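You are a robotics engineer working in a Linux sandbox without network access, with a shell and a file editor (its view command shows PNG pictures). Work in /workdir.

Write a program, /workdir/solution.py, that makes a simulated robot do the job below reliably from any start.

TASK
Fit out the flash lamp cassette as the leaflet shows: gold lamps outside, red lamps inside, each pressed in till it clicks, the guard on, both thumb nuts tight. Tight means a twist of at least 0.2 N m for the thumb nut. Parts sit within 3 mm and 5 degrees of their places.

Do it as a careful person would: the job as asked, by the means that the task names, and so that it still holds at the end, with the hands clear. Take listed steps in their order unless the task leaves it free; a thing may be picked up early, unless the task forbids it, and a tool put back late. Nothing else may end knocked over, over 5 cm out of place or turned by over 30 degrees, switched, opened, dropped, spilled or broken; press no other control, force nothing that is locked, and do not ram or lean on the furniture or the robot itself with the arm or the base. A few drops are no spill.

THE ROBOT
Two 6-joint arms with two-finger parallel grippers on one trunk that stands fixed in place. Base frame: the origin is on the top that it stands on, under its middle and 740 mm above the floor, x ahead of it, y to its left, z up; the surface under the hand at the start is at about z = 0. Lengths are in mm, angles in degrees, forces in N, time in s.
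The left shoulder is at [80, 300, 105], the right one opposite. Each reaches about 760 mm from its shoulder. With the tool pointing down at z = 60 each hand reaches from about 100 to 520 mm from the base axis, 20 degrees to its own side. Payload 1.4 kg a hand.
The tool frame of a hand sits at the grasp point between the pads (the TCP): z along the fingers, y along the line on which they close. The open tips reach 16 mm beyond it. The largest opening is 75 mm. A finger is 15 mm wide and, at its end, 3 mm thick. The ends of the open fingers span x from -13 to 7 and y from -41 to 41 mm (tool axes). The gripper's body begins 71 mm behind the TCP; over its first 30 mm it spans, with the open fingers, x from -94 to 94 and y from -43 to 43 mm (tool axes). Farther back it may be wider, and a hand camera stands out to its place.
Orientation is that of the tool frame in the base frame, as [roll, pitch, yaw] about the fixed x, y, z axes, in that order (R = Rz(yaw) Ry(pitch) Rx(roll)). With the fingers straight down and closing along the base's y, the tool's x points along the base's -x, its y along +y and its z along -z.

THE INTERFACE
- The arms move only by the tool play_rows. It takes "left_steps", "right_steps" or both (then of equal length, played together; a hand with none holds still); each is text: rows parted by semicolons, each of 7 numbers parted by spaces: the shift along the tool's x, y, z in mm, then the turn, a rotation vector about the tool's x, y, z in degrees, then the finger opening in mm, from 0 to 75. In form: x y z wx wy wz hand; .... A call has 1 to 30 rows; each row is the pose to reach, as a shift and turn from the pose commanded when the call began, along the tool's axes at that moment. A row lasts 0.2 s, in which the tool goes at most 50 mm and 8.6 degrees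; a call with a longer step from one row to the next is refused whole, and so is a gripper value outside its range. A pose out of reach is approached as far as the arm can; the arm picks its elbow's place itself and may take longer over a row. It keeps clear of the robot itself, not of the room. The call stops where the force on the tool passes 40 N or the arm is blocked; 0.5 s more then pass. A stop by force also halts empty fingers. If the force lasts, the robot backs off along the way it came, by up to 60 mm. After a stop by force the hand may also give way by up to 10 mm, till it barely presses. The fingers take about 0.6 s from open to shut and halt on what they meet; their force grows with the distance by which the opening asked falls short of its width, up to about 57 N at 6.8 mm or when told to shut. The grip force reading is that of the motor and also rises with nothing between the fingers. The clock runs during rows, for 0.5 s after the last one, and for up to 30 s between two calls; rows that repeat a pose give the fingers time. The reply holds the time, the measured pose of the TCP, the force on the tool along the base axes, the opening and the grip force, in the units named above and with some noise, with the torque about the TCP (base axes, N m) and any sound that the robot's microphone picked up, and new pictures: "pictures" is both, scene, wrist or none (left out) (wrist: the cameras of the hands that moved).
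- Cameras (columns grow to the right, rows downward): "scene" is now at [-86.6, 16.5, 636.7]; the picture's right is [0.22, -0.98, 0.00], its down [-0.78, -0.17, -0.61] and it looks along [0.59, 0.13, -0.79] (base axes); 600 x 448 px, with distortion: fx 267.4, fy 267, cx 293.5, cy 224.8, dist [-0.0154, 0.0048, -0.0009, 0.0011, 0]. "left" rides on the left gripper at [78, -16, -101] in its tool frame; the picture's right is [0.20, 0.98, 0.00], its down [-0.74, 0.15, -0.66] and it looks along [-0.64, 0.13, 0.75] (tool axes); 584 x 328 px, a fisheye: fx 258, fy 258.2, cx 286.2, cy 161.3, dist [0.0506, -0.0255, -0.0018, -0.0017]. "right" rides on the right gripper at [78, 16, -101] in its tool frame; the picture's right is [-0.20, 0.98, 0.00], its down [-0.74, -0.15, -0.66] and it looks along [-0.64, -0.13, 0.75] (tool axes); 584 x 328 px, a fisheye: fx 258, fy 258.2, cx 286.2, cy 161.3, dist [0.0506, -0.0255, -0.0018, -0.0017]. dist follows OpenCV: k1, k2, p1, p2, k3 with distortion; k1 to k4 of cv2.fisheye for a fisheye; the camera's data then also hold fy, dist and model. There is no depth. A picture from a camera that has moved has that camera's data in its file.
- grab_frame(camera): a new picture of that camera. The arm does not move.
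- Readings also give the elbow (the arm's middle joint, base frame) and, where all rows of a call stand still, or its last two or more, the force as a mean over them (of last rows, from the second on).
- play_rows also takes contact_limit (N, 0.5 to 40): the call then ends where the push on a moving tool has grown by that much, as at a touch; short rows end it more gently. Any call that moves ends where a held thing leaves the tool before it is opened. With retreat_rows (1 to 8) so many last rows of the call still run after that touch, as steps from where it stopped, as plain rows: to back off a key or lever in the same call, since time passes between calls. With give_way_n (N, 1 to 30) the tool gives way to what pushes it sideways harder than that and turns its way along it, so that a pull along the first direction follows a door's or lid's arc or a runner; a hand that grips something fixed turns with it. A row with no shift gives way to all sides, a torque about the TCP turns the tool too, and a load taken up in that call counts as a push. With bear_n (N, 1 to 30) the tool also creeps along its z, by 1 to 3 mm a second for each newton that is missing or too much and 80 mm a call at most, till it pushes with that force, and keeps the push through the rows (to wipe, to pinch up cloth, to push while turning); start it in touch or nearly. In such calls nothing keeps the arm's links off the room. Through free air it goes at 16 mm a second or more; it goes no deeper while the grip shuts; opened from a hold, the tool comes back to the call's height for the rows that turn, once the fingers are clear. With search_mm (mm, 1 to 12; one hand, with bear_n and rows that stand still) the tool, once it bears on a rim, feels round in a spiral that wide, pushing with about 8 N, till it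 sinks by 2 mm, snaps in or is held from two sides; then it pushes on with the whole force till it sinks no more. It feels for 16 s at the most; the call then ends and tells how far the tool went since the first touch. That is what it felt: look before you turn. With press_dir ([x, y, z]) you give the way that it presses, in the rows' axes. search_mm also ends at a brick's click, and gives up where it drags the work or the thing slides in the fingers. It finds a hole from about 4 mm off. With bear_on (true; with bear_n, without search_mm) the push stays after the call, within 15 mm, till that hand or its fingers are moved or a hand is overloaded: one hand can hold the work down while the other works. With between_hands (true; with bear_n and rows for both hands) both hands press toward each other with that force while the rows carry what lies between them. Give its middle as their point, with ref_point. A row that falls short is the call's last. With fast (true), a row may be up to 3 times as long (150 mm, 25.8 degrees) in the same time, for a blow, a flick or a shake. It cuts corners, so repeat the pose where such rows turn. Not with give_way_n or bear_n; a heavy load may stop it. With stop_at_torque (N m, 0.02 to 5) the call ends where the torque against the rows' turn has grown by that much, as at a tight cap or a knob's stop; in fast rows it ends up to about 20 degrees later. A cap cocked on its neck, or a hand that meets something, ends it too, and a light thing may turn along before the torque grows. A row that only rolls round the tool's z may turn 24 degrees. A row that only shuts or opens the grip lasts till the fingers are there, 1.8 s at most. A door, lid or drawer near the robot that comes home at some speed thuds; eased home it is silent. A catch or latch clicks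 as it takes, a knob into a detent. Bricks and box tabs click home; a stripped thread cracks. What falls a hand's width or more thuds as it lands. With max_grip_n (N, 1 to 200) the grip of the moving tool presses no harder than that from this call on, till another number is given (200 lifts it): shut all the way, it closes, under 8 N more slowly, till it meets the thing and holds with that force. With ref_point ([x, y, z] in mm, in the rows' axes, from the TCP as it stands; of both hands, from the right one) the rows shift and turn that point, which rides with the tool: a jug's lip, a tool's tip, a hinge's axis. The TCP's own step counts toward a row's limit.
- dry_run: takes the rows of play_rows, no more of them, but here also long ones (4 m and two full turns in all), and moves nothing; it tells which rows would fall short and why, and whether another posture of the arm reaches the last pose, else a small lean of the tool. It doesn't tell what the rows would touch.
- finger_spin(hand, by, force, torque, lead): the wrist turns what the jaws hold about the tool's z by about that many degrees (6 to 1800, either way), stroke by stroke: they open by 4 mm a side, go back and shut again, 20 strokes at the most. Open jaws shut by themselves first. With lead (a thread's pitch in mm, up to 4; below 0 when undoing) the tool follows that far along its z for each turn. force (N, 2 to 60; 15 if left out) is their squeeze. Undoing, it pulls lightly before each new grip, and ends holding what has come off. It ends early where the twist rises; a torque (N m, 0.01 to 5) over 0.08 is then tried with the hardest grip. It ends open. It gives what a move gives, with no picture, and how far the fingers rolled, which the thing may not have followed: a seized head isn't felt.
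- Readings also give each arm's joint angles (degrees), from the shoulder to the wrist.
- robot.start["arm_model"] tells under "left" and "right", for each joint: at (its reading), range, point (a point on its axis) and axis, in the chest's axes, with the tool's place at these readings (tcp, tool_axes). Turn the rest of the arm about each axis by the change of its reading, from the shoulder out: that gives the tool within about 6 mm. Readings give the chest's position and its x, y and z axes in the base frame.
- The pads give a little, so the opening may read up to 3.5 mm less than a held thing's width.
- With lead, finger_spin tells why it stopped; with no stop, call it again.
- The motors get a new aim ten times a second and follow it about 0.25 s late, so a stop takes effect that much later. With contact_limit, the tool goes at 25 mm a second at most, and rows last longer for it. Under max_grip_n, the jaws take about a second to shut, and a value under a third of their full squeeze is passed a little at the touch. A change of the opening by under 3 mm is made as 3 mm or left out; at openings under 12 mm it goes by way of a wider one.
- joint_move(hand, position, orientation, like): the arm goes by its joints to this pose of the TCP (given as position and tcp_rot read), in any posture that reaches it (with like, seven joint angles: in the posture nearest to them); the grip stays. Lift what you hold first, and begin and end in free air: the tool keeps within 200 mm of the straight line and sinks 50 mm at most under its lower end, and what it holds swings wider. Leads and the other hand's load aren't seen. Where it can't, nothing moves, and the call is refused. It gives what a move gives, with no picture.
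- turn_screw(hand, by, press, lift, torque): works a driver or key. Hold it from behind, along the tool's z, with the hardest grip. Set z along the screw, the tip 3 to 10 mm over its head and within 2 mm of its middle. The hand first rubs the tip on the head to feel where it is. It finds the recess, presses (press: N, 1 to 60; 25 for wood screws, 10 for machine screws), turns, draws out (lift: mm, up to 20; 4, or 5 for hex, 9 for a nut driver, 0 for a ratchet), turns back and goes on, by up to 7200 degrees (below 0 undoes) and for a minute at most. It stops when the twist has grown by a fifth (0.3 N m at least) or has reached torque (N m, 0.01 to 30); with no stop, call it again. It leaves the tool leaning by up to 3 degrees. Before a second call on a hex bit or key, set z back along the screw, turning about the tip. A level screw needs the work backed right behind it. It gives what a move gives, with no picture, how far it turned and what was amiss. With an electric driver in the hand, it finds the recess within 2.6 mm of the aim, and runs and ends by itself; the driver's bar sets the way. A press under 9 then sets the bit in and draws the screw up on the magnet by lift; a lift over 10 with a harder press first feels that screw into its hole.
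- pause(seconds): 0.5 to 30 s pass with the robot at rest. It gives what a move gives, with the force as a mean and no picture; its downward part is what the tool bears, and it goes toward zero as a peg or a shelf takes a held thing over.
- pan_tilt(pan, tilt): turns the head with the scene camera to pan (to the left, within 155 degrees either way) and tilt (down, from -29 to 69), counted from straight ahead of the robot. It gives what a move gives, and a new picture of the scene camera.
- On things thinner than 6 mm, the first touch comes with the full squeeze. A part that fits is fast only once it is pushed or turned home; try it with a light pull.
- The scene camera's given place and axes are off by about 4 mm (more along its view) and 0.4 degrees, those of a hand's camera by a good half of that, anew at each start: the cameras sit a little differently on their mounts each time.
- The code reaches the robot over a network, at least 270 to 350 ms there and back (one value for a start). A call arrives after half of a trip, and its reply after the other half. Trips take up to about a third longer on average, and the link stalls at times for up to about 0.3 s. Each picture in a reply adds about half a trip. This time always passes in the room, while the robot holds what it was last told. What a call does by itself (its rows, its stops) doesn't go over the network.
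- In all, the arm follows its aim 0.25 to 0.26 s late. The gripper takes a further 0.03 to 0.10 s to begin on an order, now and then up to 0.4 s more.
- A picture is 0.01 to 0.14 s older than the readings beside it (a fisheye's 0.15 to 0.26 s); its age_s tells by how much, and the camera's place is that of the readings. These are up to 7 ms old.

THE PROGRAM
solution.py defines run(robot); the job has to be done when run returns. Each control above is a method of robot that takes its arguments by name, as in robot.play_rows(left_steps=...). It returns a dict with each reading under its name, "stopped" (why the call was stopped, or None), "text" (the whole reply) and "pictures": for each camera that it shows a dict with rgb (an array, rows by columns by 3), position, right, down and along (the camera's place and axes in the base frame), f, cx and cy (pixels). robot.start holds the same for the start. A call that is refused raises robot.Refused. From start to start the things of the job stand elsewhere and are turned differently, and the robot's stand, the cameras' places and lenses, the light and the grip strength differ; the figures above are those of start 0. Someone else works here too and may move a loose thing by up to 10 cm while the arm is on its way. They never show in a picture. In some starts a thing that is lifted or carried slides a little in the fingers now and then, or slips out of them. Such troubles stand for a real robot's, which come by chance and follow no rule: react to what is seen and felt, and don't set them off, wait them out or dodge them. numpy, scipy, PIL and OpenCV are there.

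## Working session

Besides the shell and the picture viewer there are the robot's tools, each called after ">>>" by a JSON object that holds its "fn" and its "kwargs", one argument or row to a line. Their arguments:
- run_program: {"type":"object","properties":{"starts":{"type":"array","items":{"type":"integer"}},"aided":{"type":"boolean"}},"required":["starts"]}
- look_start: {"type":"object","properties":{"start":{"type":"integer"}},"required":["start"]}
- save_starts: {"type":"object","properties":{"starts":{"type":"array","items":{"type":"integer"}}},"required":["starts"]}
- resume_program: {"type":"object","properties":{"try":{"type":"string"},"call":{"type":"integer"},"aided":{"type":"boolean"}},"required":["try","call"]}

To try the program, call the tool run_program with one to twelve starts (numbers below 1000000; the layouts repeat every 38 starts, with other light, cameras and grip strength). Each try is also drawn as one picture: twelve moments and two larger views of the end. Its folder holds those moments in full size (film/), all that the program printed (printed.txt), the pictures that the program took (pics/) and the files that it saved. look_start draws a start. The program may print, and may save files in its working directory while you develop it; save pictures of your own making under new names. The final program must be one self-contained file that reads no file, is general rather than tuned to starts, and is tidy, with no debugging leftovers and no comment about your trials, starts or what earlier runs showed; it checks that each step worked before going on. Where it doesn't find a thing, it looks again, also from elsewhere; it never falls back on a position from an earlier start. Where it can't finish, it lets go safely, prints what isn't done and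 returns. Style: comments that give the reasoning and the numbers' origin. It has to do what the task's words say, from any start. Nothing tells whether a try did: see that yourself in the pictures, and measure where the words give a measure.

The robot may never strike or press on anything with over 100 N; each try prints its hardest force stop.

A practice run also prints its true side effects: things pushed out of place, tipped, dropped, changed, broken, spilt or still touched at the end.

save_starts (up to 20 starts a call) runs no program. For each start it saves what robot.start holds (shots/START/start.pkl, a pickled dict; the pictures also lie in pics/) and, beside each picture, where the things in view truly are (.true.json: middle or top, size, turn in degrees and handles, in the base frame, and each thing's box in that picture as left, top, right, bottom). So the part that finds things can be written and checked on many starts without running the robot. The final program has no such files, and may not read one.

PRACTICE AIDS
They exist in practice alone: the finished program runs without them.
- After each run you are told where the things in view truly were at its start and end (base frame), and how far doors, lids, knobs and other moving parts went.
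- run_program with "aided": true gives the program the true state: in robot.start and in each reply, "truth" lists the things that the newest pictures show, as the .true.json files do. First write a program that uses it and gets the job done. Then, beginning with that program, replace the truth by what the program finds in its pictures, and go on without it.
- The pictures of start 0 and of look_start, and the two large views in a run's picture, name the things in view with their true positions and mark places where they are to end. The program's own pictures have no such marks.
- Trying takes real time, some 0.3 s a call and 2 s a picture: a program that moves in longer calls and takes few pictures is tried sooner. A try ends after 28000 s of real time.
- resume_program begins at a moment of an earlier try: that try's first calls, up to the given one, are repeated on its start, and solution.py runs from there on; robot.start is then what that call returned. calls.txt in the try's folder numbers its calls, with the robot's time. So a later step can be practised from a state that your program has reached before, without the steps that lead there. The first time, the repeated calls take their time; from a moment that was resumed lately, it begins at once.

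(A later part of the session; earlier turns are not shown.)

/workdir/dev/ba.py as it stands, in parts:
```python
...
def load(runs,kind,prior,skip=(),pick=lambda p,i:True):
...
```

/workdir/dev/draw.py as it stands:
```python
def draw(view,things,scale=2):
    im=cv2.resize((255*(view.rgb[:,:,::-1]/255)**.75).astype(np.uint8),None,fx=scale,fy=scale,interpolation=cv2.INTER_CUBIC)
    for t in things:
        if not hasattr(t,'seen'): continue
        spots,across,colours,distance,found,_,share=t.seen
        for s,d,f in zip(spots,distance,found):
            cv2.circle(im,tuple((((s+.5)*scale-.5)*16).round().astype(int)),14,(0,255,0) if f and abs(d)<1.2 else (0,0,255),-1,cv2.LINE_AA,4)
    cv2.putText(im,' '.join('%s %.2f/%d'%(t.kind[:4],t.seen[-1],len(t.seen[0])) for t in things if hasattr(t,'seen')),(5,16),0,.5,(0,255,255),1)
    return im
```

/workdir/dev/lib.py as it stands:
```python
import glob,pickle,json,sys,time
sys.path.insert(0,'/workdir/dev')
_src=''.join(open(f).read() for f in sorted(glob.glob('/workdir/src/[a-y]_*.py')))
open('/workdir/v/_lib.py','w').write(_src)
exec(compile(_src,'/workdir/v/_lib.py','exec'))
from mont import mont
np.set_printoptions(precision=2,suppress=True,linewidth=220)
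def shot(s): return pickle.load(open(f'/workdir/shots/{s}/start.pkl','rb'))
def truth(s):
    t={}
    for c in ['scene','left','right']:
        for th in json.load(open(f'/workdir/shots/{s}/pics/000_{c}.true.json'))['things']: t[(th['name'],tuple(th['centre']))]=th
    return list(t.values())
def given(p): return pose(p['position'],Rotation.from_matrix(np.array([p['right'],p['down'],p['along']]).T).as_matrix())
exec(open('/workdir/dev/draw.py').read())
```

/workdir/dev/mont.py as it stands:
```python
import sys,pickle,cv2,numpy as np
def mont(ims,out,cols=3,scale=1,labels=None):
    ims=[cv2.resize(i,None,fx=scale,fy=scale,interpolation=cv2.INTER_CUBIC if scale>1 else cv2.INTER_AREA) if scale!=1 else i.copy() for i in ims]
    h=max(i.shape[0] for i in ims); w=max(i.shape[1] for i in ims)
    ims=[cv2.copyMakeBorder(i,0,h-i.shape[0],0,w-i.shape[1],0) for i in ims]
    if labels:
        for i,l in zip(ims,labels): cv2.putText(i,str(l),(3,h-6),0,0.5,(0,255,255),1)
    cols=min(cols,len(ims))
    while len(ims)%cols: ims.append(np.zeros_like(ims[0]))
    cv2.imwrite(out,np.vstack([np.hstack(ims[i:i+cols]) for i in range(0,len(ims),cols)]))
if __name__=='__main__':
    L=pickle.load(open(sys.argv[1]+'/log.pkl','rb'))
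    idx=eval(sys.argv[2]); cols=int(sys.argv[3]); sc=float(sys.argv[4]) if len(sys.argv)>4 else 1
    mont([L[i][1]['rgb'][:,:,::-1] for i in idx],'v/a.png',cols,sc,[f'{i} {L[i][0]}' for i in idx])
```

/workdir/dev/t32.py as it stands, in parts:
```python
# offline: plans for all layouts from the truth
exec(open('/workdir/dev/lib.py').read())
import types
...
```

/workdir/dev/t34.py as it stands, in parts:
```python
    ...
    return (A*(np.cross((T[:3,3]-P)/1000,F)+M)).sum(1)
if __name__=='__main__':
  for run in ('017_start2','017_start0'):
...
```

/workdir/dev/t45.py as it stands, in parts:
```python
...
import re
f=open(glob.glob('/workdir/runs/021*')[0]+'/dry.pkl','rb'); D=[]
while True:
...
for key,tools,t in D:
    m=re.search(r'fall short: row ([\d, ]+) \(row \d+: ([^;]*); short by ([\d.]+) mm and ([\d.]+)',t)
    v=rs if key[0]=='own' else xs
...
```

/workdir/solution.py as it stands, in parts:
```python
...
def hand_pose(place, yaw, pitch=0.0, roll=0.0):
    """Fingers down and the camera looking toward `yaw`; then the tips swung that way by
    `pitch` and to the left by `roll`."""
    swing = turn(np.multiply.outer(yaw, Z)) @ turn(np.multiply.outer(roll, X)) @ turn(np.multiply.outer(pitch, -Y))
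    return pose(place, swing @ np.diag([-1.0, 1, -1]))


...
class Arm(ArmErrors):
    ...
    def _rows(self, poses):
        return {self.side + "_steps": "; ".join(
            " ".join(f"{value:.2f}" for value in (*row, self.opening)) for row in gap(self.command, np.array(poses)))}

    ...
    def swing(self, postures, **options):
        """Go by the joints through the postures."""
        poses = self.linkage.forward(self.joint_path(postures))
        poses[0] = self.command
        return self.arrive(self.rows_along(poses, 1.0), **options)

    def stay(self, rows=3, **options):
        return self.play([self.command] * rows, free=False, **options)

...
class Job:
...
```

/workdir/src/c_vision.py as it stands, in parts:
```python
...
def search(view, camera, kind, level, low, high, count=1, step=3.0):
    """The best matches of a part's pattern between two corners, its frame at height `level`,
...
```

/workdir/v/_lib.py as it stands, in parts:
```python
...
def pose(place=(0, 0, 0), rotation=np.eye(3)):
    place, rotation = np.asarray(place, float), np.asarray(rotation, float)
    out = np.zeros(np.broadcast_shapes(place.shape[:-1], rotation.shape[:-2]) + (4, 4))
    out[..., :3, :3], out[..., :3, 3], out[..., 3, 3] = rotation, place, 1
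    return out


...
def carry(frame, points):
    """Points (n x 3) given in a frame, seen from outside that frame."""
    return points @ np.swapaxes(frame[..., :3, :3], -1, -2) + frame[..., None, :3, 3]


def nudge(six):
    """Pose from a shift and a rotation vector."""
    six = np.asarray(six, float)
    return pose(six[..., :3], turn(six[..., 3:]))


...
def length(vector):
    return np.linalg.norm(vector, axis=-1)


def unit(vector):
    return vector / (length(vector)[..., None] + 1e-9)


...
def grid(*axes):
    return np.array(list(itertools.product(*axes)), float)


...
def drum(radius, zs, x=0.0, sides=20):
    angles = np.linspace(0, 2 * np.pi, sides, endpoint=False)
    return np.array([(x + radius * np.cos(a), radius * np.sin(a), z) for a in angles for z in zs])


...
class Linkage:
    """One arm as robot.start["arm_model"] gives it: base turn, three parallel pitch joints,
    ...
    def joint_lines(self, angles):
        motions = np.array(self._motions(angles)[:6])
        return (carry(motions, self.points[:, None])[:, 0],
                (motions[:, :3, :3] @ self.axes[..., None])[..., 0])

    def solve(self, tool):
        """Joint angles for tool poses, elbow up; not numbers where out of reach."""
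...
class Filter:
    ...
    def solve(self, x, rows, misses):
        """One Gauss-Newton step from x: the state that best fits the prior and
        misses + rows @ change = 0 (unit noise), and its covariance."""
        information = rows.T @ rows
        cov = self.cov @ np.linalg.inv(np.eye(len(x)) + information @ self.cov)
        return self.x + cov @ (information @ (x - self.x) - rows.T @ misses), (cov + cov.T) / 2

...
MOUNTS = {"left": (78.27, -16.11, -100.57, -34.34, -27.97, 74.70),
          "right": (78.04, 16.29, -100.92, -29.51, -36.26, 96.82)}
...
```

```bash
cd /workdir && cat > dev/t49.py <<'E'
exec(open('/workdir/dev/lib.py').read())
import re
from scipy.optimize import least_squares
D=[]
for d in glob.glob('/workdir/runs/024*'):
    f=open(d+'/dry.pkl','rb')
    while True:
        try: D.append(pickle.load(f))
        except EOFError: break
LK={s:Linkage(shot(10),s) for s in ('left','right')}
rows=[]; why={}
for side,bearing,yaw,lean,sd,z,w,rs,tools,t in D:
    m=re.search(r'fall short: row ([\d, ]+) \(row \d+: ([^;]*); short by ([\d.]+) mm and ([\d.]+)',t)
    k='ok' if not m else m[2][:22]+('@1' if m[1].split(',')[0]=='1' else ''); why[k]=why.get(k,0)+1
    if m and 'body' in m[2] and not k.endswith('@1') and float(m[3])<=12:
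        i=int(m[1].split(',')[0])-1; r=rs[i]+float(m[3]); T=tools[i].copy(); T[:3,3]+=unit(tools[0,:3,3]-tools[1,:3,3])*float(m[3])
        L=LK[side]; a=L.solve(T); P,A=L.joint_lines(a); sg=1 if side=='left' else -1
        M=np.diag([1,sg,1,1.]); T=M@pose(-L.foot)@T@M     # mirrored onto the left arm, foot at the origin
        rows.append((T,(P[1]-L.foot)*(1,sg,1),(P[2]-L.foot)*(1,sg,1),w,(sg,bearing,yaw*sg,lean,sd*sg,z,w,r)))
print(why,len(rows))
T,S,E,W,I=(np.array([r[i] for r in rows]) for i in range(5))
def seg(p,a,b):
    u=np.clip(((p-a)*(b-a)).sum(-1)/((b-a)**2).sum(-1),0,1); return length(p-a-u[...,None]*(b-a))
if __name__=='__main__':
  p0=np.array([85,-16,-108,30, 50,0,-110,20, -44,0,-95,40, -44,0,-166,35,  0,0,12,5, -20,8,-30,15, -40,12,-60,25,  105,45,  40,100,20.])
  def dists(p):
    sp=p[:16].reshape(4,4); fg=p[16:28].reshape(3,4)
    pts=np.concatenate([np.broadcast_to(sp[:,:3],(len(W),4,3))]+[(fg[:,:3]+W[:,None,None]/2*Y)*(1,s,1) for s in (1,-1)],1); rad=np.r_[sp[:,3],fg[:,3],fg[:,3]]
    P=pts@np.swapaxes(T[:,:3,:3],1,2)+T[:,None,:3,3]
    d=[seg(P,0*Z,p[28]*Z)-45,seg(P,S[:,None],E[:,None])-p[29],length(np.maximum(np.abs(P)-p[30:33],0))]
    return np.stack(d,-1)-rad[:,None]
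  f=lambda p:np.r_[dists(p).min((1,2)),(p-p0)*0.05]
  for sc in (10,4,2): r=least_squares(f,p0 if sc==10 else r.x,loss='soft_l1',f_scale=sc)
  p=r.x; e=dists(p).min((1,2)); print(p[:28].reshape(-1,4).round(),p[28:].round()); print('pct',np.percentile(e,[1,5,25,50,75,95,99]))
  k=dists(p).reshape(len(W),-1).argmin(1); print(np.bincount(k,minlength=30).reshape(10,3).T)
  for i in np.argsort(-abs(e))[:14]: print(I[i].round(),'e %.0f'%e[i],divmod(int(k[i]),3))
E
python3 dev/t49.py
```

```text
{'the arm would meet the': 770, 'joint 4 at its end (1 @1': 318, 'the arm would meet the@1': 23, 'joint 4 at its end (1 ': 9} 720
[[  92.  -15. -106.    0.]
 [  36.  -16. -101.    0.]
 [-114.   28. -132.    0.]
 [ -18.   -3. -143.    0.]
 [ -11.   20.    8.    0.]
 [ -10.   12.  -56.    0.]
 [   1.   51.  -72.  -13.]] [105.  41. 115. 253. 150.]
pct [-0. -0. -0. -0. -0. -0. -0.]
[[  0   0   0   0   1   0   0   0   0   0]
 [  0   0   0   0   0   0   1   0   0   0]
 [389   9  50  14  84 138   0   8  26   0]]
[   1.  -75. -108.   27.    5.   18.    0.  285.] e 0 (7, 2)
[ -1.   0.   5.  17.  -5.  43.   0. 115.] e 0 (1, 2)
[  1.   0.  60.  25. -19.  18.  75.  79.] e -0 (4, 0)
[ -1. -75. -52.  12.   5.  18.   0. 285.] e 0 (0, 2)
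[ -1.   0.  -9.  18.   2.  43.   0. 121.] e 0 (1, 2)
[ -1.   0.   4.  22.  -2.  18.   0. 116.] e 0 (0, 2)
[ -1. -40.  87.  18.   6.  18.  75. 108.] e -0 (6, 1)
[  1. -75. -51.   2.   8.  43.  44. 295.] e 0 (1, 2)
[  1. -75.  60. -13.  -6.  43.  30. 141.] e -0 (0, 2)
[ -1.  45.  27.   6.   5.  18.   0. 116.] e -0 (0, 2)
[ -1.  45. -51. -36.  -2.  18.   0. 225.] e -0 (0, 2)
[-1.  0. 54. 18. -5. 18. 30. 88.] e -0 (0, 2)
[-1.  0. 41.  4. 16. 18. 44. 99.] e -0 (0, 2)
[ -1.   0.  77. -11. -15.  18.   0. 124.] e -0 (0, 2)
```

```bash
cd /workdir && python3 - <<'E'
s=open('dev/t49.py').read()
s=s.replace("length(np.maximum(np.abs(P)-p[30:33],0))]","sbox(np.abs(P)-p[30:33]),seg(P,np.array([-80,-300,0.]),np.array([-80,-300,600.]))-p[33],sbox(np.abs(P-(-80,-300,0))-p[34:37])]").replace("40,100,20.])","40,100,20., 30, 50,50,15])").replace("minlength=30).reshape(10,3)","minlength=50).reshape(10,5)").replace("int(k[i]),3","int(k[i]),5")
s=s.replace("if __name__","def sbox(q): return length(np.maximum(q,0))+np.minimum(q.max(-1),0)\nif __name__").replace("(p-p0)*0.05","(p-p0)*0.15")
open('dev/t49.py','w').write(s)
E
python3 dev/t49.py
```

```text
{'the arm would meet the': 770, 'joint 4 at its end (1 @1': 318, 'the arm would meet the@1': 23, 'joint 4 at its end (1 ': 9} 720
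[[  90.  -21. -120.  -11.]
 [  76.  -19. -107.   -6.]
 [ -60.    7.  -69.   36.]
 [ -43.   -0. -164.   11.]
 [   4.   23.   -1.  -15.]
 [  -7.   29.  -63.   -5.]
 [  18.   74.  -68.  -37.]] [105.  69.  57. 123.  80.  92.  50.  50.  15.]
pct [-16.79 -11.27  -3.2   -0.04   3.19  10.94  16.9 ]
[[  0   0   0   0   0   0   0   0   0   0]
 [146  73  10   2  55  71  63   9  16  21]
 [  4   3  60   0 112  13   1  30  11   2]
 [  3   0  11   2   0   0   0   0   2   0]
 [  0   0   0   0   0   0   0   0   0   0]]
[   1.  -75. -103.    1.   10.   43.   44.  278.] e -45 (2, 3)
[   1.  -75. -108.   27.    5.   18.    0.  285.] e -32 (2, 3)
[  1. -75. -89.  23.  -4.  18.   0. 219.] e -27 (2, 3)
[  1. -75.  86.  23. -16.  43.   0. 156.] e 24 (4, 2)
[  1.   0. -74.   6. -18.  43.  75. 124.] e -21 (9, 1)
[ -1.  45.  64.  25.  19.  43.   0. 119.] e 21 (2, 2)
[ -1.  45.  81. -15.  10.  18.  75. 152.] e -20 (2, 2)
[  1. -75. -40.  -4. -13.  43.   0. 149.] e 19 (1, 1)
[  1.   0. -92.  27.  -7.  43.   0. 100.] e 19 (8, 1)
[ -1. -75.  44.  24. -15.  43.  75. 131.] e 19 (4, 2)
[  1.  45.  67.  22.  18.  43.   0. 121.] e 19 (2, 2)
[ -1. -40.  87.  18.   6.  18.  75. 108.] e -18 (5, 1)
[  1.  45.  89.   7.   1. 110.   0. 111.] e 18 (4, 1)
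[ -1.  45.  38.  29.  -4.  18.  75. 115.] e -17 (4, 2)
```

```bash
cd /workdir && cat > dev/t50.py <<'E'
__name__='x'; exec(open('/workdir/dev/t49.py').read())
ok=~((I[:,1]==-75)&(I[:,7]>190)); T,S,E,W,I=(a[ok] for a in (T,S,E,W,I))
cam=carry(nudge(MOUNTS['left']),grid((-21,0,21),(-21,0,21),(-23,0)))
lev=[(16,-6,6,3),(-8.5,-26,6,8),(-30,-46,6,17),(-50,-62,7,29)]
fin=np.array([(x,o,z) for z,a,b,o in lev for x in (a,b)])
body=grid((-94,-45,5),(-43,43),(-71,-101))
wr=drum(30,(-140,-195),-44,8)
pts=np.concatenate([np.broadcast_to(np.concatenate([cam,body,wr]),(len(W),46,3))]+[(fin+W[:,None,None]/2*Y)*(1,s,1) for s in (1,-1)],1)
grp=np.r_[[0]*18,[1]*12,[2]*16,[3,3,4,4,5,5,6,6]*2]
P=pts@np.swapaxes(T[:,:3,:3],1,2)+T[:,None,:3,3]
def dists(p):
    d=[seg(P,0*Z,p[0]*Z)-p[1],seg(P,S[:,None],E[:,None])-p[2],sbox(np.abs(P)-p[3:6])-p[6],length(P-S[:,None])-p[7]]
    return np.stack(d,-1)-p[8:15][grp][:,None]
for p0 in ([105,50,45,36,100,20,10,60],[60,50,45,36,100,67,10,50],[105,40,30,36,100,40,15,70]):
    p0=np.r_[p0,np.zeros(7)]; f=lambda p:np.r_[dists(p).min((1,2)),(p-p0)*0.15]
    for sc in (10,4,2): r=least_squares(f,p0 if sc==10 else r.x,loss='soft_l1',f_scale=sc)
    p=r.x; d=dists(p); e=d.min((1,2)); print(p.round(),'pct',np.percentile(e,[1,5,25,50,75,95,99]).round())
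k=d.reshape(len(W),-1).argmin(1); print(np.bincount(grp[k//4]*4+k%4,minlength=28).reshape(7,4).T)
for b in (0,-40,-75,45):
    m=(I[:,1]==b)&(I[:,5]==18); o=np.argsort(I[m,7])[:7]; print(b,' '.join('%s'%I[m][i][2:].round().astype(int) for i in o))
E
python3 dev/t50.py
```

```text
{'the arm would meet the': 770, 'joint 4 at its end (1 @1': 318, 'the arm would meet the@1': 23, 'joint 4 at its end (1 ': 9} 720
[105.  48.  47.  70. 127.  59. -15.  54. -17.   4.  -5. -16.  -3.   8.   1.] pct [-18. -12.  -5.  -0.   6.  14.  22.]
[ 60.  43.  45.  61. 126. 126. -20.  52. -15.   9.  -0. -12.   2.  -1. -10.] pct [-20. -11.  -4.  -0.   5.  12.  21.]
[105.  40.  45.  72. 129.  61. -18.  53. -16.   6.  -4. -15.  -2.  10.  -6.] pct [-18. -12.  -5.  -0.   5.  14.  21.]
[[  0   0   0   0   0   0   0]
 [113   0   0   0   0   0   0]
 [  4   1   0  37 101 113   1]
 [ 68 132   1   0  13 113   4]]
0 [30 25 -6 18 30 55] [28 23  4 18 75 55] [22 18  7 18 30 60] [34 27 -1 18 30 60] [24 18 17 18 44 62] [37 28 -8 18 30 62] [39 27 12 18  0 64]
-40 [ 37  29 -19  18  75  58] [41 29 -1 18 75 61] [ 41  29 -12  18  75  62] [30 17  2 18 44 68] [29 18 -1 18  0 69] [ 50  31 -17  18  30  70] [44 28 16 18 30 70]
-75 [35 24  0 18  0 81] [22 30 13 18 75 84] [32 31 -6 18 44 85] [ 34  25 -10  18  44  85] [ 37  20 -16  18  75  85] [ 42  12 -19  18   0  86] [29 31 -2 18 44 86]
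45 [-47  28   0  18  75  71] [-56  30  19  18  44  79] [-69  31   9  18  30  86] [-61  26   8  18   0  87] [-51  21 -13  18  75  90] [ 5 28 14 18 30 95] [10 29  9 18 44 99]
```

```bash
cd /workdir && sed -i 's/^cam=carry/W=W*0+75\ncam=carry/' dev/t50.py && python3 dev/t50.py | head -8; sed -i 's/^if __name__==.__main__.:/if __name__=="__main__":\n  W=W*0+75; ok=~((I[:,1]==-75)\&(I[:,7]>190)); T,S,E,W,I=(a[ok] for a in (T,S,E,W,I))/' dev/t49.py; python3 dev/t49.py | head -20
```

```text
{'the arm would meet the': 770, 'joint 4 at its end (1 @1': 318, 'the arm would meet the@1': 23, 'joint 4 at its end (1 ': 9} 720
[105.  42.  44.  47. 119.  62.  -5.  52. -14.  -0.  -2.  -8.   0.  -2.  -4.] pct [-10.  -7.  -3.  -0.   3.   8.  11.]
[ 60.  39.  43.  44. 111.  84.  -5.  51. -14.   1.  -2.  -2.   0.  -4.  -4.] pct [-10.  -7.  -3.   0.   3.   8.  11.]
[105.  40.  42.  47. 118.  78.  -8.  50. -12.   2.  -0.  -7.   3.  -3.  -3.] pct [-10.  -6.  -3.  -0.   3.   8.  11.]
[[  0   0   0   3   1   0   0]
 [129   0   0   0   0   0   0]
 [  4   7   0  29 171  18  20]
 [ 73  55   1   0  61   6 123]]
{'the arm would meet the': 770, 'joint 4 at its end (1 @1': 318, 'the arm would meet the@1': 23, 'joint 4 at its end (1 ': 9} 720
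[[  88.  -21. -117.    8.]
 [  59.  -17. -103.   10.]
 [ -49.   -3.  -70.   48.]
 [ -46.   -1. -167.   29.]
 [ -10.   -4.   -7.   15.]
 [   6.   19.  -45.   -2.]
 [  -8.   15.  -67.   12.]] [105.  53.  40. 104.  71.  30.  50.  50.  15.]
pct [-8.7  -5.04 -1.59 -0.02  1.81  5.36  9.4 ]
[[  0   0   0   0   6   0   0   1   0   0]
 [179  34   3   2  55  44 106  13  12  24]
 [  3   2  20   0 139  15   6  25   5   7]
 [  0   0   0   0   0   0   0   0   0   0]
 [  0   0   0   0   0   0   0   0   0   0]]
[  1. -75. -40.  -4. -13.  43.   0. 149.] e 18 (7, 2)
[  1. -75. -42.   9.  -7.  18.  44. 146.] e 15 (8, 2)
[ -1. -75. -52.  -2. -18.  43.  44. 152.] e 14 (7, 2)
[ -1. -75. -49.  15. -19.  18.  44. 145.] e 14 (7, 2)
[ -1. -75. -63.  26. -11.  18.  75. 149.] e 13 (7, 2)
[ -1. -75.  22.  30.  13.  18.  75.  84.] e -12 (7, 2)
```

```bash
cd /workdir && cat > dev/x7.py <<'E'
def run(robot):
    job = Job(robot); left, right = job.arms
    out = open('dry.pkl', 'wb')
    F = left.linkage.foot
    def test(arm, key, tools):
        try: t = robot.dry_run(**arm._rows(tools))['text']
        except robot.Refused as e: t = 'REFUSED ' + str(e)
        pickle.dump((key, np.array(tools), t), out); out.flush()
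    right.swing([right.cruise + right.linkage.senses * [-55, 0, 0, 0, 0, 0]])
    for w in (75, 38):
        left.swing([left.cruise], opening=w); left.stay(opening=w)
        for dy in (-70, -40, 0, 30):
            for yaw in (-40, -20, -10, 0, 10, 20, 30, 40, 60):
                for pitch in (-15, -25, -35):
                    test(left, ('left', w, dy, yaw, pitch), [hand_pose(F + (dx, dy, 17), yaw, pitch) for dx in (230, 180, 140, *range(120, 15, -10))])
    left.swing([left.cruise + left.linkage.senses * [100, 0, 0, 0, 0, 0]])
    right.swing([right.cruise + right.linkage.senses * [70, 0, 0, 0, 0, 0]], opening=38); right.stay(opening=38)
    for dy in (-70, -40, 0, 30):
        for yaw in (80, 90, 100, 110, 120, 130):
            for pitch in (30, 40):
                test(right, ('right', 38, dy, yaw, pitch), [hand_pose(F + (dx, dy - 200, 60), 75, pitch) for dx in (150,)] + [hand_pose(F + (dx, dy, 17), yaw, pitch) for dx in (150, 140, *range(120, 15, -10))])
E
(cat src/[a-y]_*.py dev/devtools.py dev/x7.py) > solution.py
```

```text
(no output)
```

>>> {"fn": "run_program", "kwargs": {
  "starts": [21],
  "aided": true
}}

```text
start 21: the program ran to its end; ended at 113 s after 272 calls; force stops 0; side effects: none; picture: runs/025_start21/film.png
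truly, at the start (base frame, mm): lamp cassette middle [428.0, 131.0, 27.0], turned -112.0 degrees; lamp guard middle [432.0, 511.0, 10.0], turned 71.0 degrees; quartz lamp middle [93.0, -46.0, 9.0], turned -86.0 degrees; quartz lamp middle [316.0, -303.0, 9.0], turned 140.0 degrees; quartz lamp middle [297.0, -117.0, 9.0], turned 162.0 degrees; quartz lamp middle [531.0, -287.0, 9.0], turned -107.0 degrees; quartz lamp middle [451.0, -167.0, 9.0], turned 81.0 degrees; thumb nut middle [177.0, 202.0, 9.0], turned 50.0 degrees; parts bin middle [719.0, -460.0, 38.0], turned -86.0 degrees; leaflet middle [726.0, 49.0, 133.0], turned -92.0 degrees
truly, at the end (base frame, mm): lamp cassette middle [428.0, 131.0, 27.0], turned -112.0 degrees; lamp guard middle [432.0, 511.0, 10.0], turned 71.0 degrees; quartz lamp middle [93.0, -46.0, 9.0], turned -86.0 degrees; quartz lamp middle [316.0, -303.0, 9.0], turned 140.0 degrees; quartz lamp middle [297.0, -117.0, 9.0], turned 162.0 degrees; quartz lamp middle [531.0, -287.0, 9.0], turned -107.0 degrees; quartz lamp middle [451.0, -167.0, 9.0], turned 81.0 degrees; thumb nut middle [133.0, 365.0, 9.0], turned -110.0 degrees; thumb nut middle [177.0, 202.0, 9.0], turned 50.0 degrees
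```

```bash
cd /workdir && cat > dev/t51.py <<'E'
import re,glob,pickle,numpy as np
f=open(glob.glob('/workdir/runs/025*')[0]+'/dry.pkl','rb'); res={}
while True:
    try: key,tools,t=pickle.load(f)
    except EOFError: break
    m=re.search(r'fall short: row ([\d, ]+) \(row \d+: ([^;]*); short by ([\d.]+) mm and ([\d.]+)',t)
    if not m: res[key]=' ok'; continue
    i=int(m[1].split(',')[0])-1
    res[key]='%3d'%(tools[i,0,3]-80+float(m[3])) if 'body' in m[2] else '  -'
for s,w,Ys,Ps in (('left',75,(-40,-20,-10,0,10,20,30,40,60),(-15,-25,-35)),('left',38,(-40,-20,-10,0,10,20,30,40,60),(-15,-25,-35)),('right',38,(80,90,100,110,120,130),(30,40))):
    print(s,w,Ys)
    for dy in (-70,-40,0,30): print('%4d'%dy,' | '.join(' '.join(res[s,w,dy,y,p] for y in Ys) for p in Ps))
E
python3 dev/t51.py
```

```text
left 75 (-40, -20, -10, 0, 10, 20, 30, 40, 60)
 -70 102  22  21  31  43  54  65  74  86 |  74  17  10  19  30  42  54  65  82 |  33  13   7  15  23  31  41  54  75
 -40 112 113  98  63  42  50  61  74  92 |  95  88  70  41  31  40  48  61  84 |  73  63  46  23  27  36  44  50  72
   0 112 118 121 116 103  84  66  51  78 | 102 101 101  95  84  71  58  48  59 |  86  81  80  75  69  60  48  45  60
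  30  80 114 115 117 114 104  89  74  70 |  87  99  98  99  95  87  76  65  67 |  82  80  78  76  74  70  64  55  64
left 38 (-40, -20, -10, 0, 10, 20, 30, 40, 60)
 -70 101  30  26  27  37  44  52  57  66 |  74  26  22  20  22  31  39  48  61 |  32  21  18  16  19  23  29  37  55
 -40 112 112  98  62  41  49  56  64  77 |  94  88  70  38  27  36  44  52  68 |  73  62  45  21  21  26  31  39  59
   0 112 118 121 116 103  84  65  50  68 | 102 101 101  95  84  71  56  46  54 |  86  81  80  75  68  59  48  41  44
  30  80 113 114 118 113 104  89  74  51 |  87  99  97  97  95  86  76  65  50 |  83  80  77  76  74  69  62  55  48
right 38 (80, 90, 100, 110, 120, 130)
 -70  65  60  60  61  62  62 |  64  58  57  57  57  56
 -40  70   -   -   -   -   - |  75  68  58  54  53  53
   0   -   -   -   -   -   - |   -   -   -   -   -   -
  30   -   -   -   -   -   - |   -   -   -   -   -   -
```

```bash
cd /workdir && ls && wc -l src/* && cat dev/b.sh
```

```text
dev
dump.py
pics
runs
shots
solution.py
src
start0
v
  110 src/a_geometry.py
  147 src/b_shapes.py
  186 src/c_vision.py
   77 src/d_linkage.py
  152 src/e_filter.py
   69 src/f_arm.py
  140 src/g_motion.py
  129 src/h_parts.py
   74 src/i_bench.py
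  144 src/j_plan.py
  398 src/k_job.py
 1626 total
# dev build: bash dev/b.sh [RUN to replay]
cd /workdir; (cat src/[a-y]_*.py dev/devtools.py; echo "REPLAY='$(ls -d /workdir/runs/${1:-001}* | head -1)/rec.pkl'") > solution.py
```

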